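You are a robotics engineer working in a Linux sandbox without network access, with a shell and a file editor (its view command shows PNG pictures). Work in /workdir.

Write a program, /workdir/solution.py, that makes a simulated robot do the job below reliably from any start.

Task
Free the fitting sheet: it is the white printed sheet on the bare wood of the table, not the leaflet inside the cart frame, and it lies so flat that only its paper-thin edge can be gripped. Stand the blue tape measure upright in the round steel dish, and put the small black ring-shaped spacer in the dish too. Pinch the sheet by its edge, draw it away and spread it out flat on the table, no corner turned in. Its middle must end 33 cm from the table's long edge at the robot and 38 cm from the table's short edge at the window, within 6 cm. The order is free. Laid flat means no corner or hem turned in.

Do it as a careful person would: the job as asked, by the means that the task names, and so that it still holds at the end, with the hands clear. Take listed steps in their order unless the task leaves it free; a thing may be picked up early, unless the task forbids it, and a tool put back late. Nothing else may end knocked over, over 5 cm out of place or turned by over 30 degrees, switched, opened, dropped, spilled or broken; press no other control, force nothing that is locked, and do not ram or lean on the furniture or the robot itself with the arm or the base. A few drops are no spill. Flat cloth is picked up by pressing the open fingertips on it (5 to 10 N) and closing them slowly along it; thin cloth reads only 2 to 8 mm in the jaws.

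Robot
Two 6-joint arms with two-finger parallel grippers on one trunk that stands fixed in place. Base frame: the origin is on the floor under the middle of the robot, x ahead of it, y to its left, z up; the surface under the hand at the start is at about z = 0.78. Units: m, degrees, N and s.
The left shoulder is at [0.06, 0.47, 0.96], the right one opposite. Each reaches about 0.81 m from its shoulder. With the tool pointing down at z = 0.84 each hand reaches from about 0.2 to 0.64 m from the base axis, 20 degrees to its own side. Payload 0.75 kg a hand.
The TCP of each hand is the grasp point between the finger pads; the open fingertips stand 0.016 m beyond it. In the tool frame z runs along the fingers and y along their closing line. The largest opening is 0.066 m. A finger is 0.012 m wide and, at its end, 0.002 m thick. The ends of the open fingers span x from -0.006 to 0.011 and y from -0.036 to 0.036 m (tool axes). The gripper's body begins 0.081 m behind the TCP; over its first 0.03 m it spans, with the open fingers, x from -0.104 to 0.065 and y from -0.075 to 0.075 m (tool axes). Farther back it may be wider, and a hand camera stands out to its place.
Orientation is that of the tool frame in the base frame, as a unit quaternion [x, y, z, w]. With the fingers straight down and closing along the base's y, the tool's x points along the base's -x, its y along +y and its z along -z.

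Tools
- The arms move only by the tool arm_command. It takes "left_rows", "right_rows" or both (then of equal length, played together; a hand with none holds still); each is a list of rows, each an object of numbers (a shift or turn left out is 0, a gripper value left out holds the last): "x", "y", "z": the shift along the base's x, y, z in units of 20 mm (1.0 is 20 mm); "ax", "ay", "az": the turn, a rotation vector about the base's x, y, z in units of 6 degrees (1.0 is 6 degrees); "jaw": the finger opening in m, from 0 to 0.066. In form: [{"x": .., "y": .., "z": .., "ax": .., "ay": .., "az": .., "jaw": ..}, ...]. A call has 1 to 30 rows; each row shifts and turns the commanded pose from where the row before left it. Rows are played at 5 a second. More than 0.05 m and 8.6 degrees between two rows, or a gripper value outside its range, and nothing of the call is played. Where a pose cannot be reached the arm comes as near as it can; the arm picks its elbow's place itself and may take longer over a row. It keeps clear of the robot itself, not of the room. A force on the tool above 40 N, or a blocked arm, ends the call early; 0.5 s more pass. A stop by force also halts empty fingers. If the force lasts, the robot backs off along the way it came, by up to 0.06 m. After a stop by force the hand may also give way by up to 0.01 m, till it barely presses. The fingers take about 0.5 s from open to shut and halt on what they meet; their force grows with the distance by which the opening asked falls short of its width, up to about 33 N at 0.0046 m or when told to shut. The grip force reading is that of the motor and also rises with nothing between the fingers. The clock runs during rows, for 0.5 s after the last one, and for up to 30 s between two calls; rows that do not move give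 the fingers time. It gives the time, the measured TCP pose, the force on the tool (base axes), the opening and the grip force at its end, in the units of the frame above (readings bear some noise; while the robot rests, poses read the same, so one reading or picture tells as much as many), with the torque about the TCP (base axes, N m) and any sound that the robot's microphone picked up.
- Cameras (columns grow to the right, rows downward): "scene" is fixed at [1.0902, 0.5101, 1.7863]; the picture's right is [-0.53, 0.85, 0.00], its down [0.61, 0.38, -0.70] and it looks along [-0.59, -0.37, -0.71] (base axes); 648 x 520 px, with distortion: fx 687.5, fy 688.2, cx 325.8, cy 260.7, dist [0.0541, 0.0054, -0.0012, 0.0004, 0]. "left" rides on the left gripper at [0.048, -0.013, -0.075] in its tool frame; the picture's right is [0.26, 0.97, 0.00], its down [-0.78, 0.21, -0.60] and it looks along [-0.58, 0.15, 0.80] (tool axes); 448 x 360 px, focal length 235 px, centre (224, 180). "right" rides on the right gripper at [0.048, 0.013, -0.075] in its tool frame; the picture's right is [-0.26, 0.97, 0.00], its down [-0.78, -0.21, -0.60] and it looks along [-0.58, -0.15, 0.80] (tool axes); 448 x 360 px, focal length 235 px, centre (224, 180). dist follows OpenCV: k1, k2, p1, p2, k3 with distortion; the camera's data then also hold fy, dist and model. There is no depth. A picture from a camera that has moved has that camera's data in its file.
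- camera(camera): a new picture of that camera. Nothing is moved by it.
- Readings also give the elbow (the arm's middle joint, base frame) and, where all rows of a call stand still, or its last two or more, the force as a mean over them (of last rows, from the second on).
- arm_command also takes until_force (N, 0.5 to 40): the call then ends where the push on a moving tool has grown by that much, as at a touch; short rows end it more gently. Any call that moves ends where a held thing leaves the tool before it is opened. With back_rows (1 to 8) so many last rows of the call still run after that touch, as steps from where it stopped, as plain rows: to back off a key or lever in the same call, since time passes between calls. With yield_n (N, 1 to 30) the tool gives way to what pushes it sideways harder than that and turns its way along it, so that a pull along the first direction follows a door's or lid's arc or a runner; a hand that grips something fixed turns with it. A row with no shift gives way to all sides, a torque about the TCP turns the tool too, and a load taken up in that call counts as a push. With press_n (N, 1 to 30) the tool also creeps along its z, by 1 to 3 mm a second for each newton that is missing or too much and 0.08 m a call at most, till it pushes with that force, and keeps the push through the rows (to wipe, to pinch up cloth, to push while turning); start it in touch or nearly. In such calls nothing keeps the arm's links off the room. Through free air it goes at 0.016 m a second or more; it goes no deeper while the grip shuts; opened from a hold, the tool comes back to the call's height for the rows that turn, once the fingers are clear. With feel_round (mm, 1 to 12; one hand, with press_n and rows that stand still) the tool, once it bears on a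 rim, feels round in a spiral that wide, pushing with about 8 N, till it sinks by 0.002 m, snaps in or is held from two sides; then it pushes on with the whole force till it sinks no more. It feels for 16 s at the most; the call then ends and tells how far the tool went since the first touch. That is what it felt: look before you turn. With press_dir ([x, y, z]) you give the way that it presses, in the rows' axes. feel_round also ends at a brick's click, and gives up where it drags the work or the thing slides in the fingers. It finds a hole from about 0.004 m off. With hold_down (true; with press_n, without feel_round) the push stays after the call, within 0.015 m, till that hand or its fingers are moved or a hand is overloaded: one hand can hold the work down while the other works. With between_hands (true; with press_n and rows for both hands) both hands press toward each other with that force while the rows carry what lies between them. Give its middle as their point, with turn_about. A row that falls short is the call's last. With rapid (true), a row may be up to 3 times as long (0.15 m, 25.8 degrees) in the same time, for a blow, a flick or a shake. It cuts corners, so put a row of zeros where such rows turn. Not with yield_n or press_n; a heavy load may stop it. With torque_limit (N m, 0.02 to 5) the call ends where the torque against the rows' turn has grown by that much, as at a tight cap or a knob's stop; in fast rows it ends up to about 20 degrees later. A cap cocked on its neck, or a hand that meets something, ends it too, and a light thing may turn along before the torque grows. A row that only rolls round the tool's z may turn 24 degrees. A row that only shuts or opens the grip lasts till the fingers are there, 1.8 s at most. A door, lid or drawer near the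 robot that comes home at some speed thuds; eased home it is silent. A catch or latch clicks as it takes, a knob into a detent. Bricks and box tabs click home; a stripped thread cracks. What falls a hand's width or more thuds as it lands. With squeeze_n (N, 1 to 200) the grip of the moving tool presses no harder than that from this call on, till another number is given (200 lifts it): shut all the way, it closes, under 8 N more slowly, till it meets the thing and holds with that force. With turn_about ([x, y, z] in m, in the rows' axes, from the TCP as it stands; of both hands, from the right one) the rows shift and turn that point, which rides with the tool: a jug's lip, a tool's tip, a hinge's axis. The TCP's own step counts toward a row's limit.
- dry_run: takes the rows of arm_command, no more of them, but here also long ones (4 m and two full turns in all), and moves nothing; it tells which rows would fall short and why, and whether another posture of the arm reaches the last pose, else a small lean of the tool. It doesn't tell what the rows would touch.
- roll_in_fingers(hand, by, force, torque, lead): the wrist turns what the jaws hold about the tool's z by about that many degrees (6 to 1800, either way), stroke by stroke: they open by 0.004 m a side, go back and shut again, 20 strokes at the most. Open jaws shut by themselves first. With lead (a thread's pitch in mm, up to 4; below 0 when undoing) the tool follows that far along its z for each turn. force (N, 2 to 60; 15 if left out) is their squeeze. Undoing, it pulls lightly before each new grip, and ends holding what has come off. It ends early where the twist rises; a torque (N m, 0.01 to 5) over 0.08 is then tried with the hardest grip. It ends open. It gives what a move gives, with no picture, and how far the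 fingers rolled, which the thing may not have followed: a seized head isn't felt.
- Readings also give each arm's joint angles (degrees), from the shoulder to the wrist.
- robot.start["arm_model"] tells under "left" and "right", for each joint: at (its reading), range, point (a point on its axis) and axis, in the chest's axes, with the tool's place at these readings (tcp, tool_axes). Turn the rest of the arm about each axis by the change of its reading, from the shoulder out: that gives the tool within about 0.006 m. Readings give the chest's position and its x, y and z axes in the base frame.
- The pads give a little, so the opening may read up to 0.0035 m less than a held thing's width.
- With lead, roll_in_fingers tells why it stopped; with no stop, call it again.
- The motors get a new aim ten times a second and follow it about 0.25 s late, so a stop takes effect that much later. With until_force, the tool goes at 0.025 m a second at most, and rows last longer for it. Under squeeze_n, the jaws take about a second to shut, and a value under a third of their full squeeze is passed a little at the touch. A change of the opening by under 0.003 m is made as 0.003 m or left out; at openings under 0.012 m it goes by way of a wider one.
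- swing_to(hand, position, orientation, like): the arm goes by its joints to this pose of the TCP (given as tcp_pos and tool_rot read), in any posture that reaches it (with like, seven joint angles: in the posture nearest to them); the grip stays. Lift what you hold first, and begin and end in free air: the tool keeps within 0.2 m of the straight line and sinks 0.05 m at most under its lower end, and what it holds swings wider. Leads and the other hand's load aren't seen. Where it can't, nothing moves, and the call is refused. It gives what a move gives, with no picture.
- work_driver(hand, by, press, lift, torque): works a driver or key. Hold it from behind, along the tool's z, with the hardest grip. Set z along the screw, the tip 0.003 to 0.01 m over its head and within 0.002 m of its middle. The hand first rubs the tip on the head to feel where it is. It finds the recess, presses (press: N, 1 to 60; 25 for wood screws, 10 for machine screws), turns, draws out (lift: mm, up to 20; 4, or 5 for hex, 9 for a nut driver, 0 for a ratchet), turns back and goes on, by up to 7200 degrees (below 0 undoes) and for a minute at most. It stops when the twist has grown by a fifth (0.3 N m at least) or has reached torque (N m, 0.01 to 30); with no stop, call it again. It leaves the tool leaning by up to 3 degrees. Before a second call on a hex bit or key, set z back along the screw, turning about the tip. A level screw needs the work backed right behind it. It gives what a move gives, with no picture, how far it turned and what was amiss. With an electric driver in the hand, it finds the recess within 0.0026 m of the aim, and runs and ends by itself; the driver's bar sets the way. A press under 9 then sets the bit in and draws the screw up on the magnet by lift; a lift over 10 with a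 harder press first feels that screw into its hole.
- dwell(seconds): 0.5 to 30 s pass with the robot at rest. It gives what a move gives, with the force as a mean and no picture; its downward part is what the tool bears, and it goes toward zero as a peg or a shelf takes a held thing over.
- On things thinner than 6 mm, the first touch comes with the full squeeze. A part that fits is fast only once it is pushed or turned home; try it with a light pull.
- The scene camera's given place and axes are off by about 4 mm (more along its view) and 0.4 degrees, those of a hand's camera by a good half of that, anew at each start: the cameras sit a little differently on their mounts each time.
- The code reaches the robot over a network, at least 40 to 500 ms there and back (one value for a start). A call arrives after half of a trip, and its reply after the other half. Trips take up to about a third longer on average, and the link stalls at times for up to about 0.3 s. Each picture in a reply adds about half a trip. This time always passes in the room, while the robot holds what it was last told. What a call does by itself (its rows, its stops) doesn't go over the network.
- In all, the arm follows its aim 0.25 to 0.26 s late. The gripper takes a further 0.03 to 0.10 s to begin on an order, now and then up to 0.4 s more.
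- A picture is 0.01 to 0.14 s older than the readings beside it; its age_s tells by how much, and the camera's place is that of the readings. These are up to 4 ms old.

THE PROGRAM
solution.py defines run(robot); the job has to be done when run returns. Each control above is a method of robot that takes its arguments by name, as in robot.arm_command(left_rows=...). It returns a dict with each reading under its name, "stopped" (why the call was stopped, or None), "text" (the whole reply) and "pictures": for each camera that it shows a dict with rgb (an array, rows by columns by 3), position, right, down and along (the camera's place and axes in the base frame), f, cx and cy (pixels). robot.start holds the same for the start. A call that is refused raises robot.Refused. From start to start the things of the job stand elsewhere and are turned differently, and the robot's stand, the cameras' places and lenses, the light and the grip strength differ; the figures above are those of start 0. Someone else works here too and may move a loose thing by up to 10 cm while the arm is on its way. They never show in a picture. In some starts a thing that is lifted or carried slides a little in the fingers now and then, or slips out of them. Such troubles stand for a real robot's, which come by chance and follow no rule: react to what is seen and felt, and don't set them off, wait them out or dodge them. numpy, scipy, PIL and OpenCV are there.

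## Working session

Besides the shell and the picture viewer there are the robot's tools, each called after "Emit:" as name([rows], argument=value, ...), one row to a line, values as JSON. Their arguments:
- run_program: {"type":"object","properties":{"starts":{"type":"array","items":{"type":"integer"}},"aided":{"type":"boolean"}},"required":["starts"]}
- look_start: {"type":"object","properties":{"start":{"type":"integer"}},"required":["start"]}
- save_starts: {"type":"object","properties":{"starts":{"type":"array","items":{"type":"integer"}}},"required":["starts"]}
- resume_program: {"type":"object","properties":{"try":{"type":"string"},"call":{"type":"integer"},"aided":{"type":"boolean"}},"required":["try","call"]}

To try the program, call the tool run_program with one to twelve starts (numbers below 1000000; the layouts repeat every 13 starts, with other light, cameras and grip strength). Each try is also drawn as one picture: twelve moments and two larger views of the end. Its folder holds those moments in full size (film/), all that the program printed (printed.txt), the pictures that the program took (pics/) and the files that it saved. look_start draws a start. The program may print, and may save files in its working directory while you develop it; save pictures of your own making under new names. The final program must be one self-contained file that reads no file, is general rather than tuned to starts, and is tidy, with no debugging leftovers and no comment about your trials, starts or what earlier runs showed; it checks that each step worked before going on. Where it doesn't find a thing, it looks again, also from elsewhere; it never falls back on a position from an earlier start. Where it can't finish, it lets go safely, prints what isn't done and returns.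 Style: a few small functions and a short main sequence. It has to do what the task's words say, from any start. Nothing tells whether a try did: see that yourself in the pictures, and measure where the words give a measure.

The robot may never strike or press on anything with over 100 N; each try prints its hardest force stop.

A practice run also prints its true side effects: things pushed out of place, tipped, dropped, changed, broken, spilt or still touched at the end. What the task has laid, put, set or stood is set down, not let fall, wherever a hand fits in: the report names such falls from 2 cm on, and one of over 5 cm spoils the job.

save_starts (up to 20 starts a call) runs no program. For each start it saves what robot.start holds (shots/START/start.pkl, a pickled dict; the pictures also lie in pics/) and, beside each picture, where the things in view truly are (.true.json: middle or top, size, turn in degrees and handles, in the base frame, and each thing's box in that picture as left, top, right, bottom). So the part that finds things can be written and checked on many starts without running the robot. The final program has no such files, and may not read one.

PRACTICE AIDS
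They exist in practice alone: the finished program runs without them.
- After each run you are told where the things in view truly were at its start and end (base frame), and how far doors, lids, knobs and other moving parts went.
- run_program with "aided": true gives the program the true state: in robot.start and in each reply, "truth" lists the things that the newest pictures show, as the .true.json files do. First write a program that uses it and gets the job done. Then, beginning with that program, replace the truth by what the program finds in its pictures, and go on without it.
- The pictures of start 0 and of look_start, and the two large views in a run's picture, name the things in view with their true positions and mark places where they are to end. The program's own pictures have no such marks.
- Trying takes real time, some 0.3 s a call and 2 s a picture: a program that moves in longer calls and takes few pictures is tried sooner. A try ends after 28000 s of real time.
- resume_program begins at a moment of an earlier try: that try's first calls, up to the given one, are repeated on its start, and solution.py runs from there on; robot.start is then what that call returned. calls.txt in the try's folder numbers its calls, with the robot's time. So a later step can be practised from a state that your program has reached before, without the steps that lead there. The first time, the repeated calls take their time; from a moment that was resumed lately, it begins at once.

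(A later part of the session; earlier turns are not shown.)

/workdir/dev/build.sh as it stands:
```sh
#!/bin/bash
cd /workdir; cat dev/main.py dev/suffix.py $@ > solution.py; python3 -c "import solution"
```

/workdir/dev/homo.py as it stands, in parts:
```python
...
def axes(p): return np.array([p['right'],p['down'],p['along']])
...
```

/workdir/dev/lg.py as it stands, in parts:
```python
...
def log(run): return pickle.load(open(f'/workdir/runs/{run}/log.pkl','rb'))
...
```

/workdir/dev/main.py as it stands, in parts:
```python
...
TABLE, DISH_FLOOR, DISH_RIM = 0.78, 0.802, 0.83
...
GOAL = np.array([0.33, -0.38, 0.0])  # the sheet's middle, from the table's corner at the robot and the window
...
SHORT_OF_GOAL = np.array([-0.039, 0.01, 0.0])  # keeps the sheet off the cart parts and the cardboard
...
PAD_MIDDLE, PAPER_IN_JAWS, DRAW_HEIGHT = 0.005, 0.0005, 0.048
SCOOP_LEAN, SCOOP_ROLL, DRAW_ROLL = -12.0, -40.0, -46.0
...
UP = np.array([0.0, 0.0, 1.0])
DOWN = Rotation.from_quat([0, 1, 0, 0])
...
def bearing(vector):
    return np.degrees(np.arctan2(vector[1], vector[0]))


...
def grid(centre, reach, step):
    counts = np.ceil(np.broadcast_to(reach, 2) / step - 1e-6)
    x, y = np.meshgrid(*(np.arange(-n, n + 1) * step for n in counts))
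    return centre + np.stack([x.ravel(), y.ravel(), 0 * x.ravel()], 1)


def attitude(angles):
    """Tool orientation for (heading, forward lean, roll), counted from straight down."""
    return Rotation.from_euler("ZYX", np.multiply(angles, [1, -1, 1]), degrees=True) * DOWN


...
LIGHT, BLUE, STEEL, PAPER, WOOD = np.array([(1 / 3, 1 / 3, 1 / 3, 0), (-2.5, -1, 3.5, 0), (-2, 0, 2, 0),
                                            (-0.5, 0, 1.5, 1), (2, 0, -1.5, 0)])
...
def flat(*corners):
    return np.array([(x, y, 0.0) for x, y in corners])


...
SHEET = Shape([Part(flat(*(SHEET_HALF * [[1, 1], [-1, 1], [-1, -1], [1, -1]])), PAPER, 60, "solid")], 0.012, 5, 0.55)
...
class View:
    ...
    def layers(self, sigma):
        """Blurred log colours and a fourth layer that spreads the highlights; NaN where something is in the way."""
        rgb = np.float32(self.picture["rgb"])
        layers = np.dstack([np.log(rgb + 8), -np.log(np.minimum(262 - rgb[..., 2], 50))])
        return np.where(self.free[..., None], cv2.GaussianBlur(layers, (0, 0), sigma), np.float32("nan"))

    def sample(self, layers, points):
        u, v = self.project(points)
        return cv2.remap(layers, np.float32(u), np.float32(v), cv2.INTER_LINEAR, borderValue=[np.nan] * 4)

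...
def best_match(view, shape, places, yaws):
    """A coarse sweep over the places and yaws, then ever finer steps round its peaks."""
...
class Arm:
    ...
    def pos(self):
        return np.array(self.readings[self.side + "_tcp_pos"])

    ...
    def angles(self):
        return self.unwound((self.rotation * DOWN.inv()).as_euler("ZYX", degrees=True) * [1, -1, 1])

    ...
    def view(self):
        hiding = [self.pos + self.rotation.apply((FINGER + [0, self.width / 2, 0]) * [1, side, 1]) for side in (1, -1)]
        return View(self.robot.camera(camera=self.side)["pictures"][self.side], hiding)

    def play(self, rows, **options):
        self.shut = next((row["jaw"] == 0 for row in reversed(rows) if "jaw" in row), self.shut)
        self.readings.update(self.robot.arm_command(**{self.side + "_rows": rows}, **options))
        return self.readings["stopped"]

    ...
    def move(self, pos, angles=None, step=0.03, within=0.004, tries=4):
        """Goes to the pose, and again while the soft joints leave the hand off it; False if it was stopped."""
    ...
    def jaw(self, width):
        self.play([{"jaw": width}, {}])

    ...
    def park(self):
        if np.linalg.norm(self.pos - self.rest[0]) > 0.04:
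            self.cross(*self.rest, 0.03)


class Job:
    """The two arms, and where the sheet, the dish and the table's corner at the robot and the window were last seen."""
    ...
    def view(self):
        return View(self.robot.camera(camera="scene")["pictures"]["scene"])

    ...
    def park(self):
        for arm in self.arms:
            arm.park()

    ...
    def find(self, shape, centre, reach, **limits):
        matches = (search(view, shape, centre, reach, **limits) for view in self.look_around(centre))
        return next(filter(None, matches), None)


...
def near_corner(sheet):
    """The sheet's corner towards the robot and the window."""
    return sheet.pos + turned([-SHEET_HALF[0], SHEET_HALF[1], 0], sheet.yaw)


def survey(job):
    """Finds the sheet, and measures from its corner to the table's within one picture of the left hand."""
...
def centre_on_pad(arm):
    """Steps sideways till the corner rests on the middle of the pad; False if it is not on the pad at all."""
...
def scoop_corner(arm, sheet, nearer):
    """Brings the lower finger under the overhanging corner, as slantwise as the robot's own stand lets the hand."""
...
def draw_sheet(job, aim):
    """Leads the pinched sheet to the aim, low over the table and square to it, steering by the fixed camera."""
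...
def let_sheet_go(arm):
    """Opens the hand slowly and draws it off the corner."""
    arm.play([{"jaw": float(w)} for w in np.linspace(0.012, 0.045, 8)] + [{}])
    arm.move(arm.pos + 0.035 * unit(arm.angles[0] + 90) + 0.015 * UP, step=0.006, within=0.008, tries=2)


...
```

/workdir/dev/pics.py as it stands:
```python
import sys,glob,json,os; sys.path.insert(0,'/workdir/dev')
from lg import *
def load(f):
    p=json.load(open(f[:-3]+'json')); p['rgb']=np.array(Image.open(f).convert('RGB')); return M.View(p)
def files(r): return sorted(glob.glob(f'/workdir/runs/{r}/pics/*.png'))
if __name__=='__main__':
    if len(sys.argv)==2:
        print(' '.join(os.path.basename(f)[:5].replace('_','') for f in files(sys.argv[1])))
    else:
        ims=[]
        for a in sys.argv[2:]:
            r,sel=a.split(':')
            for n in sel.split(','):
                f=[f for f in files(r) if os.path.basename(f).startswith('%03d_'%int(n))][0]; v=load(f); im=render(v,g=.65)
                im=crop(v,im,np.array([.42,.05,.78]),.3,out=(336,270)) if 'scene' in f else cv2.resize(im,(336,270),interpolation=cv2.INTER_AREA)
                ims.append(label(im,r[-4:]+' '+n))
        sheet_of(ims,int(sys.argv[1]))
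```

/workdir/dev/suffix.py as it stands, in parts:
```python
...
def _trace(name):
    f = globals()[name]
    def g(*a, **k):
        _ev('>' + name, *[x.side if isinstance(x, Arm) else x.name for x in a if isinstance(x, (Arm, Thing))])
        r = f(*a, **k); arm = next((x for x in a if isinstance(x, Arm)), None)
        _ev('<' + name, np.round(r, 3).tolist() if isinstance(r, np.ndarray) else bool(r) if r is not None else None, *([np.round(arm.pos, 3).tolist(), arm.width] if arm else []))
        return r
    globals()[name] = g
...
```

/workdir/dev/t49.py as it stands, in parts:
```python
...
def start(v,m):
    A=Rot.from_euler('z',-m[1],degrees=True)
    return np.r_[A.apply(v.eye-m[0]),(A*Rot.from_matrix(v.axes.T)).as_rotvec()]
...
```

```bash
cd /workdir && cat > dev/t61.py <<'E'
import sys,glob,json,os,pickle; sys.path.insert(0,'/workdir/dev')
from pics import *
A=np.array([[0.26,0.97,0.0],[-0.78,0.21,-0.60],[-0.58,0.15,0.80]]); u,_,vt=np.linalg.svd(A); A=u@vt
def frame(v):
    R=v.axes.T@A  # tool->base
    return v.eye-R@np.array([0.048,-0.013,-0.075]),R
def corner(v,w=0.045):
    p,R=frame(v)
    across, along = np.meshgrid(np.arange(-0.02, 0.025, 0.0005), np.arange(0.03, -0.03, -0.0005))
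    pad = np.stack([across, np.full_like(across, w / 2), along], -1)
    white = v.sample(v.layers(0.7), p + pad @ R.T)[..., :3] @ M.PAPER[:3]
    seed = white[0].argmax()
    patches = cv2.connectedComponents(np.uint8(white > white[0, seed] - 0.7))[1]
    k=np.argmax((patches == patches[0, seed]) * (1 + across - along))
    return across.flat[k],along.flat[k],(M.Rotation.from_matrix(R)*M.DOWN.inv()).as_euler('ZYX',degrees=True)*[1,-1,1],p
def draws(r):
    F=files(r); k=[os.path.basename(f)[4] for f in F]; s=''.join(k); out=[]
    import re
    for m in re.finditer('lllll(s{5,})',s):
        i=m.start(1); out.append((F[i-1],F[i:i+6]))
    return out
if __name__=='__main__':
  for r in sorted(glob.glob('runs/'+sys.argv[1])):
    r=os.path.basename(r)
    for pad,S in draws(r):
        a,l,ang,p=corner(load(pad)); pos=np.array([.36,.14,.78]); yaw=0; Y=[]
        for j,f in enumerate(S):
            if 'scene' not in f: break
            m=M.best_match(load(f),M.SHEET,M.grid(pos,.08 if j else .1,.012),yaw+np.arange(-20,21,5.)); pos,yaw=m.pos,m.yaw; Y.append(round(yaw))
        print(r,os.path.basename(pad)[:3],'across %.1f depth %.1f'%((a-.005)*1000,(.016-l)*1000),ang.round().astype(int).tolist(),Y,pos[:2].round(3),flush=True)
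E
(python3 dev/t61.py '10[56]*' > /tmp/a.txt & python3 dev/t61.py '10[78]*' > /tmp/b.txt; wait); cat /tmp/a.txt /tmp/b.txt | sort -k6 -n
```

```text
106_start3027 234 across 2.5 depth 11.5 [34, -12, -40] [-2, -6, -4, -1, 1, 3] [0.574 0.158]
105_start3011 203 across -2.0 depth 26.0 [26, -12, -40] [3, -2, -1, 5, 3, 4] [0.578 0.099]
106_start3026 260 across 0.5 depth 26.5 [30, -12, -40] [3, -4, -5, 0, 1, 3] [0.585 0.212]
107_start3031 294 across 2.0 depth 26.5 [29, -12, -39] [-1, -5, -6, 3, 0, 0] [0.562 0.173]
106_start3020 250 across -2.0 depth 27.0 [31, -12, -40] [10, 3, -10, -16, -18, -17] [0.564 0.184]
106_start3023 256 across 0.5 depth 27.5 [17, -12, -40] [0, -5, -2, 1, 0, 0] [0.569 0.141]
107_start3030 210 across -4.0 depth 27.5 [21, -13, -40] [0, -4, -4, 1, 1, 0] [0.572 0.145]
107_start3033 314 across 1.5 depth 27.5 [26, -11, -40] [1, -5, -7, -2, 2, -1] [0.566 0.198]
106_start3029 238 across 0.0 depth 28.0 [20, -12, -40] [0, -3, -2, 0, 0, 0] [0.574 0.137]
107_start3036 445 across 1.5 depth 28.0 [16, -12, -40] [-1, -7, -11, -12, -13, -14] [0.55  0.136]
105_start3010 270 across 0.5 depth 28.5 [18, -12, -40] [-4, 6, -1, 6, 5, 2] [0.573 0.15 ]
106_start3028 249 across 2.0 depth 28.5 [25, -12, -40] [1, -4, -6, -2, 1, 1] [0.572 0.14 ]
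105_start3013 263 across 0.5 depth 29.0 [30, -12, -40] [1, -4, 2, 5, 7, 6] [0.579 0.196]
107_start3041 264 across -2.5 depth 29.0 [23, -12, -40] [1, -4, -3, -1, 0, 0] [0.583 0.148]
108_start3038 279 across 1.5 depth 29.0 [23, -12, -40] [3, -4, -15, -15, -17, -21] [0.547 0.144]
106_start3022 275 across 0.0 depth 29.5 [23, -12, -40] [1, -4, -1, 0, -1, -1] [0.572 0.154]
107_start3032 225 across 2.0 depth 29.5 [24, -12, -40] [1, -5, -12, -14, -16, -17] [0.547 0.087]
107_start3036 224 across 1.5 depth 29.5 [17, -12, -39] [1, -5, -10, -10, -11, -12] [0.55  0.133]
107_start3038 302 across 1.0 depth 29.5 [21, -11, -41] [3, -5, -14, -14, -17, -20] [0.546 0.146]
105_start3012 242 across -0.5 depth 30.0 [22, -12, -40] [-2, 1, -2, 6, 4, 3] [0.58  0.148]
107_start3039 284 across 3.0 depth 31.0 [30, -12, -40] [2, -5, -9, 2, 0, 0] [0.572 0.198]
105_start3008 228 across -2.5 depth 31.5 [20, -12, -40] [-1, 1, 0, 4, 5, 4] [0.577 0.152]
105_start3015 249 across -0.5 depth 31.5 [22, -12, -40] [0, -2, 2, 4, 4, 5] [0.585 0.149]
106_start3018 312 across 3.5 depth 31.5 [29, -12, -40] [-1, -6, -6, 1, 1, -1] [0.579 0.162]
105_start3016 269 across 1.5 depth 32.0 [21, -12, -40] [2, -3, 5, 5, 5, 5] [0.593 0.167]
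106_start3025 281 across -0.5 depth 32.0 [22, -12, -40] [2, -4, -4, 0, 1, -2] [0.567 0.151]
107_start3034 238 across -0.5 depth 32.0 [22, -13, -40] [1, -4, -5, 0, 1, 2] [0.586 0.157]
107_start3037 241 across 1.0 depth 32.0 [24, -12, -41] [1, -6, -5, -4, -4, -1] [0.561 0.11 ]
108_start3036 224 across 2.5 depth 32.5 [17, -12, -40] [-1, -3, -3, 0, 0, -1] [0.563 0.146]
108_start3040 267 across 3.5 depth 32.5 [33, -12, -39] [1, -2, -5, 0, 1, 2] [0.573 0.155]
105_start3009 215 across 2.0 depth 33.0 [18, -12, -40] [3, 1, 2, 2, 4, 5] [0.58  0.158]
107_start3035 233 across 1.0 depth 33.0 [21, -12, -41] [4, -3, -5, -1, 1, 1] [0.581 0.141]
107_start3036 335 across 2.0 depth 33.0 [16, -12, -40] [-1, -6, -11, -12, -11, -14] [0.545 0.137]
108_start3038 393 across -0.5 depth 33.0 [20, -12, -41] [3, -5, -4, 1, 0, -1] [0.572 0.156]
105_start3017 259 across 3.5 depth 33.5 [23, -12, -40] [2, -1, 1, 5, 4, 4] [0.576 0.147]
106_start3019 208 across 1.5 depth 33.5 [23, -12, -41] [2, -4, -4, 0, 0, 0] [0.573 0.105]
106_start3024 213 across 0.0 depth 33.5 [25, -12, -40] [0, -4, -4, 0, 1, 0] [0.571 0.096]
105_start3014 238 across 2.5 depth 34.0 [32, -12, -40] [-2, 0, 1, 5, 6, 4] [0.589 0.156]
106_start3021 242 across 5.5 depth 34.0 [21, -12, -40] [1, -6, -12, -4, 2, 1] [0.573 0.135]
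107_start3032 335 across 2.5 depth 37.5 [23, -11, -40] [1, -5, -3, 0, 1, 1] [0.561 0.096]
107_start3036 562 across 4.0 depth 39.0 [18, -12, -40] [0, -3, -2, 0, 0, 0] [0.565 0.146]
```

```bash
cd /workdir && grep -n -E "bring_to_edge|scoop_corner|survey" runs/108_start3038/events.txt | head -20; grep -n -E "bring_to_edge|scoop_corner|survey" runs/108_start3040/events.txt | head;  grep -n -E "bring_to_edge|scoop_corner|survey" runs/108_start3036/events.txt | head
cat > dev/t62.py <<'E'
import sys; sys.path.insert(0,'/workdir/dev')
from lg import *
for r in sys.argv[1:]:
    L=log(r); print(r); last=None
    for c in L['calls']:
        W=[b for b in c['by'] if b in('scoop_corner','pinch_corner','draw_sheet','let_sheet_go','centre_on_pad')]
        if W and c['k']=='arm_command' and 'feel_table' not in c['by']:
            t=c['truth']['wheel fitting sheet']; C=np.array(t['own_corners']); rd=c['rd']; q=M.Rotation.from_quat(rd['left_tool_rot'])
            a=(q*M.DOWN.inv()).as_euler('ZYX',degrees=True)*[1,-1,1]; k=np.argmin(C[:,0]-C[:,1])
            rel=q.inv().apply(C[k]-rd['left_tcp_pos'])-[0,rd['left_grip_width']/2,0]
            if W[0]=='scoop_corner' and abs(rel[1])>.035: continue
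            print(c['n'],'%.0f'%rd['time'],W[0][:4],(np.array(rd['left_tcp_pos'])*1000).round().astype(int).tolist(),a.round().astype(int).tolist(),rd['left_grip_width'],'rel',(rel*1000).round().astype(int).tolist(),'c',t['centre'][:2],'yaw %.0f'%M.bearing(C[0]-C[3]),((C[:,2]-.78)*1000).round().astype(int).tolist())
E
python3 dev/t62.py 108_start3038 | head -40
```

```text
93:157 197 >bring_to_edge
94:157 197 >survey
98:163 206 <survey True
101:173 225 >survey
105:180 235 <survey True
108:190 255 >survey
112:197 266 <survey True
115:207 285 >survey
119:214 295 <survey True
120:214 295 <bring_to_edge True
121:214 295 >scoop_corner left
126:240 327 <scoop_corner True [0.252, 0.252, 0.794] 0.0657
137:266 362 >bring_to_edge
138:266 362 >survey
142:271 369 <survey True
145:281 395 >survey
149:288 404 <survey True
152:298 423 >survey
156:305 434 <survey True
159:315 454 >survey
96:179 191 >bring_to_edge
97:179 191 >survey
101:185 200 <survey True
104:195 218 >survey
108:202 226 <survey True
109:202 226 <bring_to_edge True
110:202 226 >scoop_corner left
115:231 256 <scoop_corner True [0.286, 0.268, 0.805] 0.0659
82:145 166 >bring_to_edge
83:145 166 >survey
87:151 175 <survey True
90:161 193 >survey
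94:168 202 <survey True
95:168 202 <bring_to_edge True
96:168 202 >scoop_corner left
101:192 231 <scoop_corner True [0.25, 0.259, 0.788] 0.0661
108_start3038
226 317 scoo [263, 295, 854] [26, -11, -41] 0.0657 rel [14, 18, 62] c [0.356, 0.146] yaw 4 [0, 0, -2, 0]
227 318 scoo [258, 299, 850] [26, -11, -41] 0.0657 rel [12, 11, 62] c [0.356, 0.146] yaw 4 [0, 0, -2, 0]
228 319 scoo [256, 300, 843] [27, -12, -40] 0.0657 rel [11, 3, 59] c [0.356, 0.146] yaw 4 [0, 0, -2, 0]
231 320 scoo [246, 293, 826] [24, -12, -40] 0.0657 rel [2, -8, 44] c [0.356, 0.146] yaw 4 [0, 0, -2, 0]
232 321 scoo [242, 295, 823] [23, -12, -40] 0.0657 rel [0, -13, 43] c [0.356, 0.146] yaw 4 [0, 0, -2, 0]
235 324 scoo [237, 274, 792] [23, -13, -39] 0.0657 rel [-6, -21, 7] c [0.356, 0.146] yaw 4 [0, 0, -2, 0]
236 324 scoo [242, 270, 793] [23, -12, -40] 0.0657 rel [-3, -15, 4] c [0.356, 0.146] yaw 4 [0, 0, -2, 0]
238 326 scoo [248, 259, 794] [23, -12, -41] 0.0657 rel [-2, -5, -3] c [0.356, 0.146] yaw 4 [0, 0, -2, 0]
240 327 scoo [252, 252, 794] [23, -12, -40] 0.0657 rel [-1, -1, -10] c [0.356, 0.146] yaw 4 [0, 0, 1, 0]
241 328 pinc [250, 252, 792] [23, -13, -39] 0.0657 rel [-3, -1, -8] c [0.356, 0.146] yaw 4 [0, 0, -2, 0]
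242 330 pinc [251, 253, 796] [23, -13, -39] 0.0657 rel [-2, -1, -8] c [0.356, 0.146] yaw 4 [0, 0, 2, 0]
243 331 pinc [254, 253, 797] [23, -12, -40] 0.0657 rel [1, -1, -11] c [0.356, 0.146] yaw 4 [0, 0, 5, 0]
244 332 pinc [257, 251, 799] [23, -12, -41] 0.0657 rel [3, -1, -13] c [0.356, 0.146] yaw 4 [0, 0, 9, 0]
245 334 pinc [256, 252, 808] [23, -12, -40] 0.0452 rel [3, 0, -17] c [0.356, 0.146] yaw 4 [0, 0, 27, 0]
247 336 pinc [257, 254, 824] [23, -12, -41] 0.0284 rel [-1, -1, -8] c [0.36, 0.14] yaw 3 [0, 0, 41, 0]
248 337 pinc [260, 256, 834] [23, -12, -40] 0.0135 rel [-1, -4, -7] c [0.36, 0.139] yaw 3 [0, 1, 57, 0]
249 339 pinc [260, 256, 838] [23, -12, -41] 0.0013 rel [-1, -2, -7] c [0.362, 0.137] yaw 3 [0, 1, 64, 0]
251 340 draw [284, 269, 836] [20, -11, -47] 0.0013 rel [-2, -2, -7] c [0.372, 0.138] yaw -5 [0, 2, 62, 0]
252 341 draw [282, 271, 828] [20, -12, -46] 0.0013 rel [-3, -3, -8] c [0.372, 0.138] yaw -4 [0, 1, 54, 0]
254 343 draw [331, 276, 828] [24, -12, -46] 0.0013 rel [-6, -3, -8] c [0.398, 0.134] yaw -15 [0, 3, 54, 0]
256 346 draw [382, 279, 828] [31, -12, -46] 0.0013 rel [-6, -3, -9] c [0.451, 0.139] yaw -15 [0, 9, 54, 0]
258 348 draw [436, 284, 825] [40, -12, -46] 0.0013 rel [-9, -3, -6] c [0.503, 0.141] yaw -16 [0, 5, 49, 0]
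260 350 draw [490, 288, 828] [48, -12, -46] 0.0013 rel [-13, -3, -4] c [0.547, 0.141] yaw -21 [0, 5, 49, 0]
261 353 let_ [490, 287, 827] [48, -12, -46] 0.0455 rel [-30, 16, 20] c [0.547, 0.141] yaw -20 [0, 0, 0, 0]
262 355 let_ [465, 310, 832] [48, -13, -45] 0.0455 rel [-31, -4, 47] c [0.547, 0.141] yaw -20 [0, 0, 0, 0]
263 356 let_ [465, 311, 842] [48, -12, -46] 0.0455 rel [-32, 2, 55] c [0.547, 0.141] yaw -20 [0, 0, 0, 0]
333 484 scoo [270, 298, 854] [23, -11, -41] 0.0657 rel [18, 19, 63] c [0.353, 0.144] yaw 2 [0, 0, -2, -1]
334 485 scoo [266, 301, 850] [24, -11, -41] 0.0657 rel [15, 13, 62] c [0.353, 0.144] yaw 2 [0, 0, -2, -1]
335 486 scoo [264, 301, 844] [24, -12, -40] 0.0657 rel [14, 7, 59] c [0.353, 0.144] yaw 2 [0, 0, -2, -1]
338 488 scoo [248, 299, 824] [21, -12, -40] 0.0657 rel [2, -13, 45] c [0.353, 0.144] yaw 2 [0, 0, -2, -1]
339 489 scoo [244, 297, 823] [21, -12, -40] 0.0657 rel [-2, -13, 43] c [0.353, 0.144] yaw 2 [0, 0, -2, -1]
340 490 scoo [242, 297, 822] [21, -12, -40] 0.0657 rel [-4, -14, 43] c [0.353, 0.144] yaw 2 [0, 0, -2, -1]
341 491 scoo [242, 299, 822] [20, -13, -39] 0.0657 rel [-4, -16, 43] c [0.353, 0.144] yaw 2 [0, 0, -2, -1]
344 493 scoo [248, 275, 797] [21, -11, -40] 0.0657 rel [0, -13, 8] c [0.353, 0.144] yaw 2 [0, 0, -2, -1]
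345 494 scoo [246, 272, 794] [21, -12, -40] 0.0657 rel [-2, -14, 4] c [0.353, 0.144] yaw 2 [0, 0, -2, -1]
347 496 scoo [249, 262, 792] [21, -12, -40] 0.0657 rel [-3, -7, -4] c [0.353, 0.144] yaw 2 [0, 0, -2, -1]
349 497 scoo [255, 252, 793] [21, -12, -40] 0.0657 rel [0, 0, -14] c [0.353, 0.144] yaw 2 [0, 0, 3, -1]
350 498 pinc [252, 253, 791] [22, -13, -39] 0.0657 rel [-3, -1, -11] c [0.353, 0.144] yaw 2 [0, 0, -1, -1]
351 500 pinc [255, 252, 795] [21, -12, -40] 0.0657 rel [0, 0, -14] c [0.353, 0.144] yaw 2 [0, 0, 5, -1]
```

```bash
cd /workdir && cat > dev/r6.py <<'E'

def close_rising(arm, width, pace):
    up = -attitude((arm.angles[0], SCOOP_LEAN, 0)).apply(UP)
    widths = np.linspace(arm.width, width, int((arm.width - width) / pace) + 1)
    rises = np.diff(np.interp(widths, (0, 0.014, 0.028, 0.045, 0.064), (0.041, 0.037, 0.025, 0.008, 0)))
    rows = [dict(zip("xyz", map(float, up * rise / 0.02)), jaw=float(w)) for w, rise in zip(widths[1:], rises)]
    if arm.play(rows + [{}]):
        arm.jaw(width)

def pinch_corner(arm):
    up = -attitude((arm.angles[0], SCOOP_LEAN, 0)).apply(UP)
    arm.move(arm.pos + up * 0.004, step=0.002, within=0.0015)  # takes up the joints' friction
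    close_rising(arm, 0.045, 0.0035)
    if not centre_on_pad(arm):
        return False
    close_rising(arm, 0.0, PACE)
    return arm.width > PAPER_IN_JAWS
_trace('pinch_corner')
def _test(robot):
    job = Job(robot)
    job.sheet = job.find(SHEET, np.array([0.47, 0.15, TABLE]), np.array([0.17, 0.25]), swing=30)
    job.corner = near_corner(job.sheet) + [0.02, 0.24, 0]
    survey(job)
    goal = job.corner + GOAL
    if scoop_corner(job.left, job.sheet, NEARER) and pinch_corner(job.left):
        draw_sheet(job, goal + SHORT_OF_GOAL)
    let_sheet_go(job.left)
    job.park(); job.view()
E
echo "PACE, NEARER = 0.0055, 0.0" > dev/par.py; dev/build.sh dev/r6.py dev/par.py
```

```text
(no output)
```

Emit:
resume_program(try="108_start3038", call=214, aided=true)

```text
start 3038: the program ran to its end; ended at 372 s after 60 calls; force stops 0; side effects: none; picture: runs/109_start3038/film.png
truly, at the start (base frame, m): tape measure middle [0.349, 0.247, 0.814], turned -165.0 degrees; parts dish top [0.38, -0.14, 0.802], turned 90.0 degrees; wheel spacer middle [0.364, 0.129, 0.791], turned -128.0 degrees; wheel fitting sheet middle [0.415, 0.135, 0.78], its own corners [[0.533, 0.001, 0.78], [0.513, 0.284, 0.78], [0.297, 0.269, 0.78], [0.317, -0.014, 0.78]], 100% lying open; assembly table right end top [0.61, 0.14, 0.78], turned 90.0 degrees; steel parts dish middle [0.38, -0.14, 0.809], turned 90.0 degrees; lock nut middle [0.513, -0.218, 0.849], turned 90.0 degrees; lock nut middle [0.333, -0.542, 0.849], turned 90.0 degrees
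truly, at the end (base frame, m): tape measure middle [0.394, -0.138, 0.836], turned 88.0 degrees; wheel spacer middle [0.346, -0.131, 0.813], turned 156.0 degrees; wheel fitting sheet middle [0.571, 0.155, 0.78], its own corners [[0.679, 0.013, 0.78], [0.679, 0.297, 0.78], [0.463, 0.297, 0.78], [0.463, 0.013, 0.78]], 100% lying open; assembly table right end top [0.61, 0.14, 0.78], turned 90.0 degrees; steel parts dish middle [0.38, -0.14, 0.809], turned 90.0 degrees; lock nut middle [0.513, -0.218, 0.849], turned 90.0 degrees; lock nut middle [0.333, -0.542, 0.849], turned 90.0 degrees
sur+ sco+ pin+ dra stops 0
```

```bash
cd /workdir && python3 dev/t62.py 109_start3038 | tail -22; cat runs/109_start3038/events.txt | tail -22
```

```text
28 333 scoo [242, 270, 792] [23, -12, -40] 0.0657 rel [-3, -16, 3] c [0.355, 0.146] yaw 4 [0, 0, -2, 0]
29 334 scoo [242, 271, 791] [23, -12, -39] 0.0657 rel [-2, -17, 4] c [0.355, 0.146] yaw 4 [0, 0, -2, 0]
31 336 scoo [248, 261, 794] [23, -12, -40] 0.0657 rel [-1, -6, -2] c [0.355, 0.146] yaw 4 [0, 0, -2, 0]
33 337 scoo [252, 252, 795] [23, -12, -40] 0.0657 rel [-1, 0, -10] c [0.355, 0.146] yaw 4 [0, 0, 2, 0]
34 338 scoo [253, 252, 796] [23, -12, -40] 0.0657 rel [0, -1, -12] c [0.355, 0.146] yaw 4 [0, 0, 4, 0]
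35 339 scoo [253, 251, 796] [23, -12, -40] 0.0657 rel [0, 0, -13] c [0.355, 0.146] yaw 4 [0, 0, 5, 0]
36 340 scoo [253, 251, 795] [23, -12, -40] 0.0657 rel [0, -1, -12] c [0.355, 0.146] yaw 4 [0, 0, 3, 0]
37 341 pinc [251, 252, 793] [24, -12, -40] 0.0657 rel [-2, -1, -10] c [0.355, 0.146] yaw 4 [0, 0, 0, 0]
38 342 pinc [251, 253, 795] [23, -12, -40] 0.0657 rel [-2, -1, -8] c [0.355, 0.146] yaw 4 [0, 0, 1, 0]
39 344 pinc [253, 253, 798] [23, -12, -40] 0.0657 rel [0, -1, -10] c [0.355, 0.146] yaw 4 [0, 0, 5, 0]
40 345 pinc [255, 252, 799] [23, -11, -41] 0.0657 rel [2, 0, -11] c [0.355, 0.146] yaw 4 [0, 0, 7, 0]
41 347 pinc [255, 251, 807] [23, -11, -41] 0.0452 rel [2, 0, -17] c [0.355, 0.146] yaw 4 [0, 0, 26, 0]
43 349 pinc [260, 254, 838] [23, -11, -40] 0.0017 rel [-2, -3, -11] c [0.356, 0.14] yaw 1 [0, 3, 67, 0]
45 351 draw [285, 265, 835] [21, -11, -47] 0.0017 rel [-3, -3, -11] c [0.374, 0.139] yaw -5 [0, 11, 63, 0]
46 352 draw [282, 266, 829] [21, -12, -46] 0.0017 rel [-2, -3, -11] c [0.373, 0.141] yaw -4 [0, 3, 57, 0]
48 354 draw [330, 271, 827] [25, -11, -46] 0.0017 rel [-2, -3, -12] c [0.424, 0.147] yaw -3 [0, 11, 57, 0]
50 356 draw [377, 273, 827] [29, -12, -46] 0.0017 rel [-2, -3, -12] c [0.477, 0.155] yaw -0 [0, 10, 56, 0]
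52 358 draw [428, 276, 828] [28, -11, -46] 0.0017 rel [-2, -3, -12] c [0.528, 0.158] yaw 0 [0, 9, 58, 0]
54 360 draw [473, 274, 825] [27, -11, -46] 0.0017 rel [-2, -3, -12] c [0.572, 0.155] yaw -1 [0, 8, 55, 0]
55 363 let_ [473, 274, 826] [27, -11, -46] 0.0455 rel [-7, -3, -6] c [0.571, 0.155] yaw 0 [0, 0, 34, 0]
56 365 let_ [460, 303, 831] [28, -13, -45] 0.0455 rel [-11, 8, 40] c [0.571, 0.155] yaw 0 [0, 0, 0, 0]
57 366 let_ [457, 306, 840] [27, -11, -46] 0.0455 rel [-13, 12, 49] c [0.571, 0.155] yaw 0 [0, 0, 0, 0]
2 298 see 0 SHEET [0.358, 0.149] 3 0.9 
2 298 >survey
3 298 see 1 SHEET [0.358, 0.149] 3 0.9 
7 303 see 2 SHEET_CORNER [0.241, 0.292] 4 0.88 
7 303 see 2 TABLE_CORNER [0.283, 0.531] -1 0.74 
7 303 <survey True
7 303 >scoop_corner left
21 327 see 3 SHEET_CORNER_CLOSE [0.232, 0.282] 1 0.91 
24 329 see 4 SHEET_CORNER_CLOSE [0.231, 0.28] 1 0.92 
30 334 see 5 SHEET_CORNER_CLOSE [0.232, 0.278] 1 0.91 
32 336 see 6 SHEET_CORNER_CLOSE [0.232, 0.278] 0 0.89 
36 340 <scoop_corner True [0.253, 0.251, 0.795] 0.0657
36 340 >pinch_corner left
43 349 <pinch_corner True [0.26, 0.254, 0.838] 0.0017
43 349 >draw_sheet
44 349 see 9 SHEET [0.353, 0.141] 2 0.76 
47 352 see 10 SHEET [0.372, 0.142] -4 0.78 
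49 354 see 11 SHEET [0.423, 0.146] -3 0.8 
51 356 see 12 SHEET [0.477, 0.152] 1 0.81 
53 358 see 13 SHEET [0.527, 0.159] 0 0.82 
54 360 <draw_sheet None
```

```bash
cd /workdir && echo "PACE, NEARER = 0.0055, 0.005" > dev/par.py; dev/build.sh dev/r6.py dev/par.py
```

```text
(no output)
```

Emit:
resume_program(try="108_start3038", call=214, aided=true)

```text
start 3038: the program ran to its end; ended at 370 s after 58 calls; force stops 0; side effects: none; picture: runs/110_start3038/film.png
truly, at the start (base frame, m): tape measure middle [0.349, 0.247, 0.814], turned -165.0 degrees; parts dish top [0.38, -0.14, 0.802], turned 90.0 degrees; wheel spacer middle [0.364, 0.129, 0.791], turned -128.0 degrees; wheel fitting sheet middle [0.415, 0.135, 0.78], its own corners [[0.533, 0.001, 0.78], [0.513, 0.284, 0.78], [0.297, 0.269, 0.78], [0.317, -0.014, 0.78]], 100% lying open; assembly table right end top [0.61, 0.14, 0.78], turned 90.0 degrees; steel parts dish middle [0.38, -0.14, 0.809], turned 90.0 degrees; lock nut middle [0.513, -0.218, 0.849], turned 90.0 degrees; lock nut middle [0.333, -0.542, 0.849], turned 90.0 degrees
truly, at the end (base frame, m): tape measure middle [0.394, -0.138, 0.836], turned 88.0 degrees; wheel spacer middle [0.346, -0.131, 0.813], turned 156.0 degrees; wheel fitting sheet middle [0.571, 0.154, 0.78], its own corners [[0.679, 0.012, 0.78], [0.68, 0.296, 0.78], [0.464, 0.297, 0.78], [0.463, 0.013, 0.78]], 100% lying open; assembly table right end top [0.61, 0.14, 0.78], turned 90.0 degrees; steel parts dish middle [0.38, -0.14, 0.809], turned 90.0 degrees; lock nut middle [0.513, -0.218, 0.849], turned 90.0 degrees; lock nut middle [0.333, -0.542, 0.849], turned 90.0 degrees
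sur+ sco+ pin+ dra stops 0
```

```bash
cd /workdir && python3 dev/t62.py 110_start3038 | tail -20
```

```text
26 332 scoo [240, 296, 822] [23, -12, -40] 0.0657 rel [-2, -15, 43] c [0.355, 0.146] yaw 4 [0, 0, -2, -1]
29 334 scoo [241, 274, 795] [23, -12, -40] 0.0657 rel [-4, -16, 8] c [0.355, 0.146] yaw 4 [0, 0, -2, -1]
30 335 scoo [244, 271, 793] [24, -12, -40] 0.0657 rel [-2, -14, 4] c [0.355, 0.146] yaw 4 [0, 0, -2, -1]
32 336 scoo [247, 260, 794] [23, -12, -40] 0.0657 rel [-3, -5, -3] c [0.355, 0.146] yaw 4 [0, 0, -2, -1]
34 338 scoo [253, 249, 794] [23, -12, -40] 0.0657 rel [-1, -1, -15] c [0.355, 0.146] yaw 4 [0, 0, 5, -1]
35 339 pinc [253, 248, 794] [24, -12, -40] 0.0657 rel [-1, 0, -16] c [0.355, 0.146] yaw 4 [0, 0, 5, 0]
36 340 pinc [252, 249, 795] [23, -12, -39] 0.0657 rel [-1, 0, -15] c [0.355, 0.146] yaw 4 [0, 0, 5, -1]
37 341 pinc [257, 248, 799] [23, -11, -40] 0.0657 rel [2, 0, -18] c [0.355, 0.146] yaw 4 [0, 0, 12, 0]
38 342 pinc [254, 249, 798] [23, -12, -40] 0.0657 rel [0, 0, -15] c [0.355, 0.146] yaw 4 [0, 0, 9, 0]
39 344 pinc [253, 250, 806] [23, -11, -40] 0.0452 rel [0, 0, -19] c [0.355, 0.146] yaw 4 [0, 0, 26, 0]
41 347 pinc [256, 255, 836] [23, -12, -40] 0.0017 rel [-2, -2, -13] c [0.355, 0.144] yaw 3 [0, 3, 66, 0]
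43 349 draw [281, 265, 835] [20, -11, -47] 0.0017 rel [-3, -3, -14] c [0.37, 0.143] yaw -5 [0, 7, 65, 0]
44 350 draw [280, 268, 829] [19, -12, -46] 0.0017 rel [-2, -3, -14] c [0.369, 0.144] yaw -4 [0, 4, 59, 0]
46 352 draw [328, 269, 827] [23, -12, -46] 0.0017 rel [-3, -3, -14] c [0.42, 0.147] yaw -4 [0, 11, 57, 0]
48 354 draw [376, 269, 828] [28, -12, -46] 0.0017 rel [-3, -3, -14] c [0.478, 0.155] yaw 1 [0, 10, 59, 0]
50 356 draw [428, 274, 827] [26, -12, -46] 0.0017 rel [-2, -4, -14] c [0.526, 0.157] yaw -1 [0, 11, 58, 0]
52 358 draw [474, 271, 826] [26, -12, -46] 0.0017 rel [-2, -3, -15] c [0.572, 0.154] yaw -1 [0, 9, 58, 0]
53 361 let_ [475, 271, 826] [26, -12, -46] 0.0446 rel [-8, -2, -8] c [0.572, 0.154] yaw -0 [0, 0, 36, 0]
54 363 let_ [461, 302, 830] [27, -13, -46] 0.0446 rel [-12, 9, 38] c [0.571, 0.154] yaw -0 [0, 0, 0, 0]
55 364 let_ [459, 302, 842] [26, -12, -46] 0.0446 rel [-15, 17, 47] c [0.571, 0.154] yaw -0 [0, 0, 0, 0]
```

```bash
cd /workdir && python3 dev/pics.py 4 107_start3038:100,106,109,112,137,143,147,150,154,160,165,173,178,182,202,204 && cat runs/107_start3038/printed.txt
```

```text
Not done: the sheet is not seen flat at its place.
```

View /workdir/view/a.png

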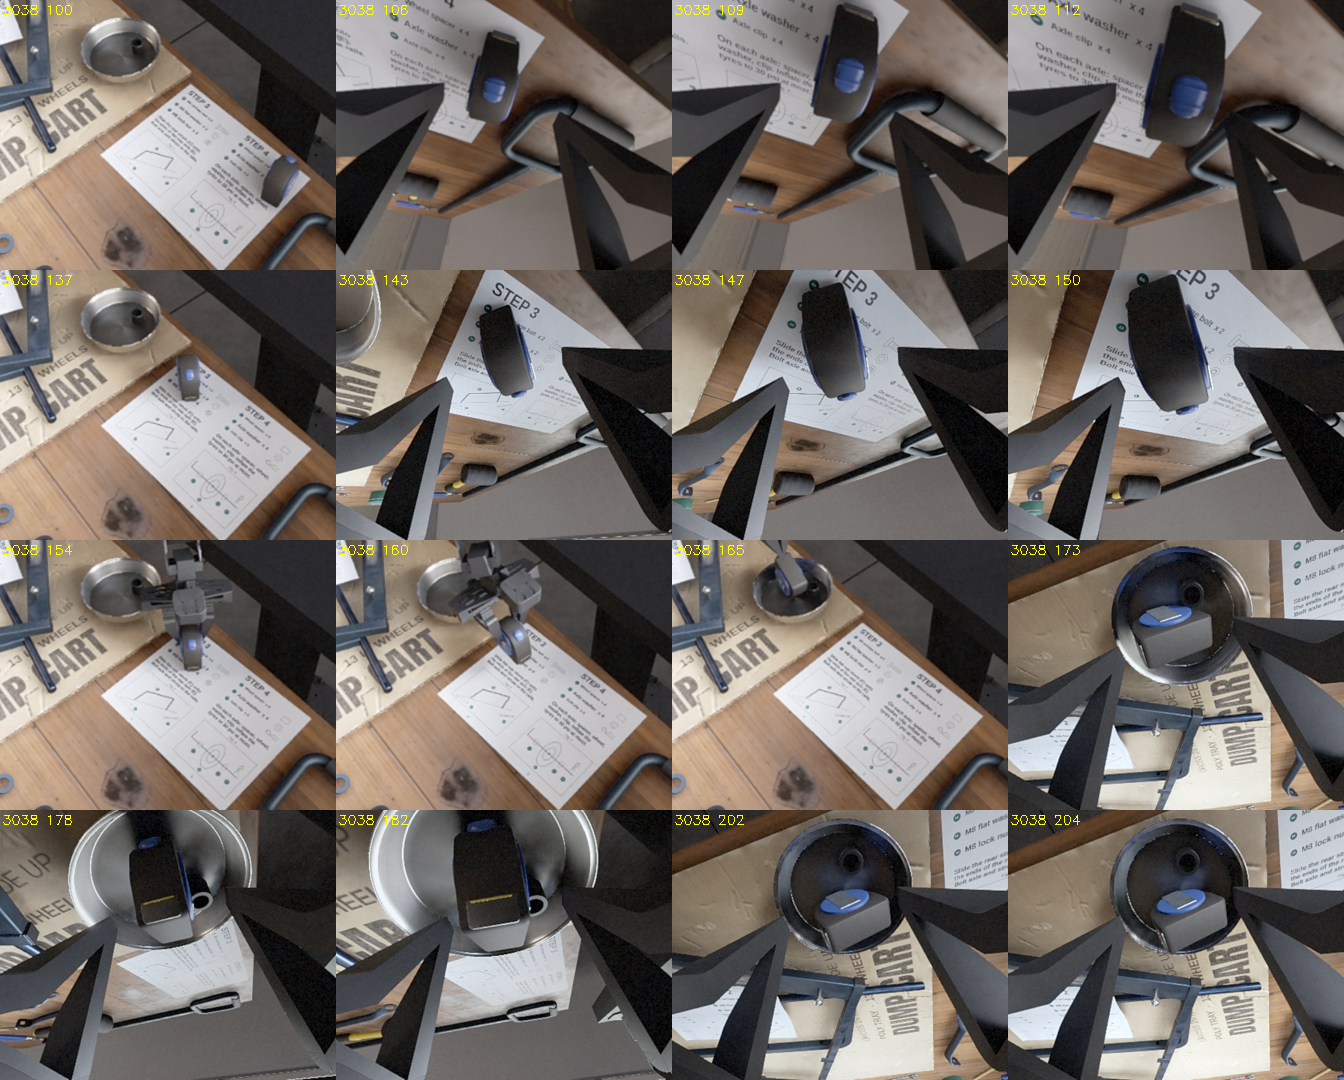

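```bash
cd /workdir && python3 dev/pics.py 4 107_start3040:077,084,091,094,096,110,111,117 && cat runs/107_start3040/printed.txt; sed -n 72,90p runs/107_start3040/calls.txt | tr '\n' ';'; echo; sed -n 128,150p runs/107_start3038/calls.txt | tr '\n' ';'; cat dev/t34.py
```

```text
Not done: the tape measure is not seen standing in the dish.
Not done: the sheet is not seen flat at its place.
72 74.5 s arm_command;73 74.5 s camera;74 76.0 s arm_command;75 76.8 s arm_command;76 78.0 s arm_command;77 78.9 s arm_command;78 79.7 s arm_command;79 79.7 s camera;80 81.6 s arm_command;81 82.4 s arm_command;82 82.5 s camera;83 83.7 s arm_command;84 83.8 s camera;85 85.3 s arm_command;86 86.7 s arm_command;87 87.8 s arm_command;88 88.8 s arm_command;89 90.8 s arm_command;90 91.5 s arm_command;
128 156.2 s camera;129 157.6 s arm_command;130 158.5 s arm_command;131 159.8 s arm_command;132 160.0 s camera;133 161.5 s arm_command;134 162.6 s arm_command;135 164.3 s arm_command;136 165.4 s arm_command;137 166.3 s arm_command;138 166.4 s camera;139 167.9 s arm_command;140 169.1 s arm_command;141 170.2 s arm_command;142 173.2 s arm_command;143 173.4 s camera;144 175.0 s arm_command;145 176.7 s arm_command;146 178.0 s arm_command;147 181.5 s arm_command;148 182.4 s arm_command;149 183.3 s arm_command;150 183.4 s camera;import sys,os; sys.path.insert(0,'/workdir/dev')
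from lg import *
seeds={}
for r in sys.argv[1:]:
    if not os.path.exists(f'/workdir/runs/{r}/log.pkl'): continue
    L=log(r)
    if 'calls' not in L or len(L['calls'])<100: continue
    C=[c for c in L['calls'] if c['k']=='arm_command']; seed=r.split('start')[1]; seeds.setdefault(seed,0); out=[]
    for i,c in enumerate(C):
        if c['by'][1:3]!=['jaw','grasp']: continue
        side='left' if 'left_rows' in c['rows'] else 'right'; w=c['rd'][side+'_grip_width']
        if w<.015: continue
        nm='tape measure' if w>.027 else 'wheel spacer'
        if not c['truth'][nm]: continue
        rel=lambda c:(c['truth'][nm]['centre'][2]-c['rd'][side+'_tcp_pos'][2])*1000
        j=i+1; prev=rel(c); ev=[]
        while j<len(C) and any(b in('carry','set_down','press') for b in C[j]['by']):
            e=C[j]; d=rel(e)-prev; prev=rel(e); dt='%.0f-%.0fs'%(C[j-1]['rd']['time']-c['rd']['time'],e['rd']['time']-c['rd']['time'])
            if e['rd'][side+'_grip_width']<.012: ev.append('OUT@%s h%.0f tilt%s'%(dt,(e['rd'][side+'_tcp_pos'][2]-c['rd'][side+'_tcp_pos'][2])*1000,e['truth'][nm]['tilt'])); break
            if d<-4 and 'press' not in e['by']: ev.append('%.0f@%s t%s'%(d,dt,e['truth'][nm]['tilt']))
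            j+=1
        out.append('%s%s(%.0fs)%s'%(side[0],nm[0],C[min(j,len(C)-1)]['rd']['time']-c['rd']['time'],ev or '')); seeds[seed]+=len(ev)
    if any('@' in o for o in out): print(r,*out)
print(len(seeds),{k:v for k,v in seeds.items() if v})
```

View /workdir/view/a.png

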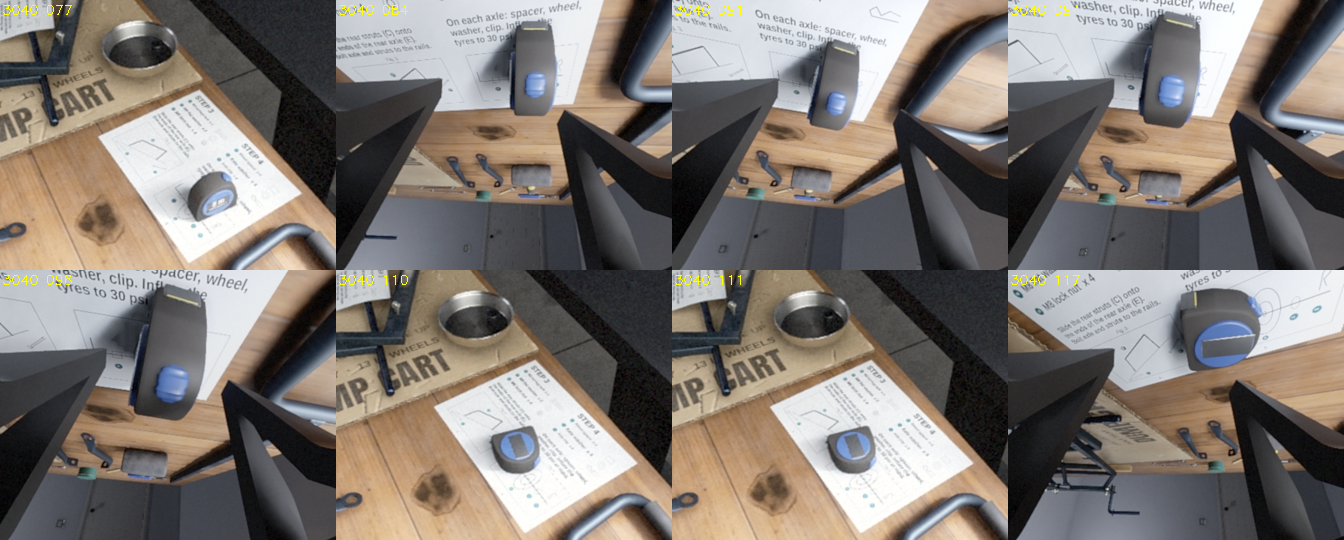

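```bash
cd /workdir && time python3 dev/t34.py $(ls runs) 2>&1 | cut -c1-260
```

```text
062_start11 rw(21s) lt(18s)['-5@8-10s t11', '-5@10-12s t12'] rt(18s)
062_start4 lw(15s) rw(19s) lt(18s) rt(21s)['-4@2-3s t3']
069_start111 lw(13s) lw(14s) lt(3s)['OUT@1-3s h45 tilt1'] lt(19s) rt(2s)['OUT@0-2s h58 tilt90']
069_start114 lw(17s) rw(21s) lt(14s)['-21@0-1s t1'] rt(24s)['-7@8-10s t4']
071_start111 lw(16s) rw(4s) rw(16s) lt(7s)['OUT@5-7s h44 tilt1'] lt(17s)['-16@0-1s t1'] rt(3s)['OUT@2-3s h87 tilt1'] rt(19s)
071_start113 lw(15s) rw(20s) lt(7s)['-22@0-1s t1', 'OUT@5-7s h42 tilt0'] lt(20s) rt(19s)
071_start114 lw(17s) rw(23s) lt(5s)['OUT@2-5s h43 tilt1'] lt(16s)['-5@2-5s t5', '-5@6-8s t9', '-8@8-10s t16'] rt(3s)['-50@0-2s t2', 'OUT@2-3s h56 tilt1'] rt(23s)
071_start116 lt(17s) rt(3s)['-51@0-1s t1', 'OUT@1-3s h55 tilt1'] rt(4s)['-76@1-2s t4'] rt(15s) lw(12s) rw(8s)
073_start1003 lt(13s)['-5@2-4s t2', '-6@6-8s t7'] rt(16s) lw(10s) rw(14s)
073_start1005 lw(13s) rw(17s) lt(20s)['-28@2-5s t3'] rt(16s)
077_start1008 lw(14s) rw(13s)['-7@0-1s t3'] lt(19s)['-4@5-8s t10'] rt(14s)['-5@5-7s t2']
077_start1011 lw(17s) rw(14s) lt(14s)['-5@4-6s t6', '-9@6-9s t13'] rt(18s)['-6@5-6s t2']
077_start1012 rw(17s) lt(14s)['-6@7-9s t8'] rt(14s)
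081_start2000 rw(14s) lt(17s)['-4@4-6s t5', '-6@7-9s t8'] rt(3s)['OUT@2-3s h89 tilt0'] rt(14s)['-31@0-2s t1']
082_start114 lw(15s) rw(16s) lt(16s)['-6@5-7s t6', '-6@7-10s t9'] rt(8s)['OUT@6-8s h90 tilt90']
082_start2004 lt(14s)['-4@2-5s t2', '-6@6-8s t8'] rt(16s) lw(15s) rw(14s)
083_start114 lw(18s) rw(11s) lt(16s)['-5@5-7s t5', '-6@7-10s t8'] rt(12s)
083_start2000 rw(9s) lt(15s)['-5@7-9s t9'] rt(8s)['-4@3-4s t3']
083_start2011 rw(9s) lt(18s) rt(5s)['-34@0-2s t1', 'OUT@3-5s h92 tilt90']
084_start113 lw(16s) rw(11s) lt(24s) rt(12s)['-18@0-2s t0']
084_start116 lt(4s)['OUT@2-4s h58 tilt1'] rt(8s) lw(13s) rw(8s)
084_start2012 lw(17s) rw(14s) lt(17s)['-4@2-4s t1', '-4@6-8s t2'] rt(11s)
084_start2013 rw(10s) lt(20s)['-5@4-6s t5', '-6@8-10s t8'] rt(11s)
108_start3036 rw(10s)['-4@5-6s t4'] lt(20s) rt(10s)
108_start3038 lw(15s) rw(12s) lt(20s) rt(11s)['-4@3-4s t2']
108_start3040 rw(11s) lt(18s)['-5@6-8s t10', '-5@8-10s t11'] rt(3s)['OUT@1-3s h49 tilt0'] rt(11s)
66 {'11': 2, '4': 1, '111': 5, '113': 3, '114': 13, '116': 4, '1003': 2, '1005': 1, '1008': 3, '1011': 3, '1012': 1, '2000': 6, '2004': 2, '2011': 2, '2012': 2, '2013': 2, '3036': 1, '3038': 1, '3040': 3}
real	0m19.363s
user	0m1.844s
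sys	0m2.608s
```

```bash
cd /workdir && grep -h STOP runs/0[6-9]*/events.txt runs/1*/events.txt | cut -d' ' -f3- | cut -c1-90 | sort | uniq -c | sort -rn | head -12; for f in runs/0[7-9]*/events.txt runs/1*/events.txt; do awk -v f=$f '/>pinch_corner/{p=1} /<pinch_corner/{p=0} p&&/STOP/{print f, substr($0,1,120)}' $f; done | tail
```

```text
      5 STOP stopped in row 3 (left hand): the force on the tool passed its limit at 40 N (the rea
      4 STOP stopped in row 2 (right hand): the held thing left the tool; the commanded pose is no
      3 STOP stopped in row 5 (left hand): the held thing left the tool; the commanded pose is now
      3 STOP stopped in row 1 (right hand): the held thing left the tool; the commanded pose is no
      3 STOP stopped in row 1 (left hand): the force on the tool passed its limit at 40 N (the rea
      2 STOP stopped in row 5 (right hand): the held thing left the tool; the commanded pose is no
      2 STOP stopped in row 4 (right hand): the held thing left the tool; the commanded pose is no
      2 STOP stopped in row 4 (left hand): the force on the tool passed its limit at 40 N (the rea
      2 STOP stopped in row 3 (left hand): the force on the tool passed its limit at 46 N (the rea
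      2 STOP stopped in row 1 (left hand): the held thing left the tool; the commanded pose is now
      1 STOP stopped in row 8 (left hand): the held thing left the tool; the commanded pose is now
      1 STOP stopped in row 6 (right hand): the held thing left the tool; the commanded pose is no
```

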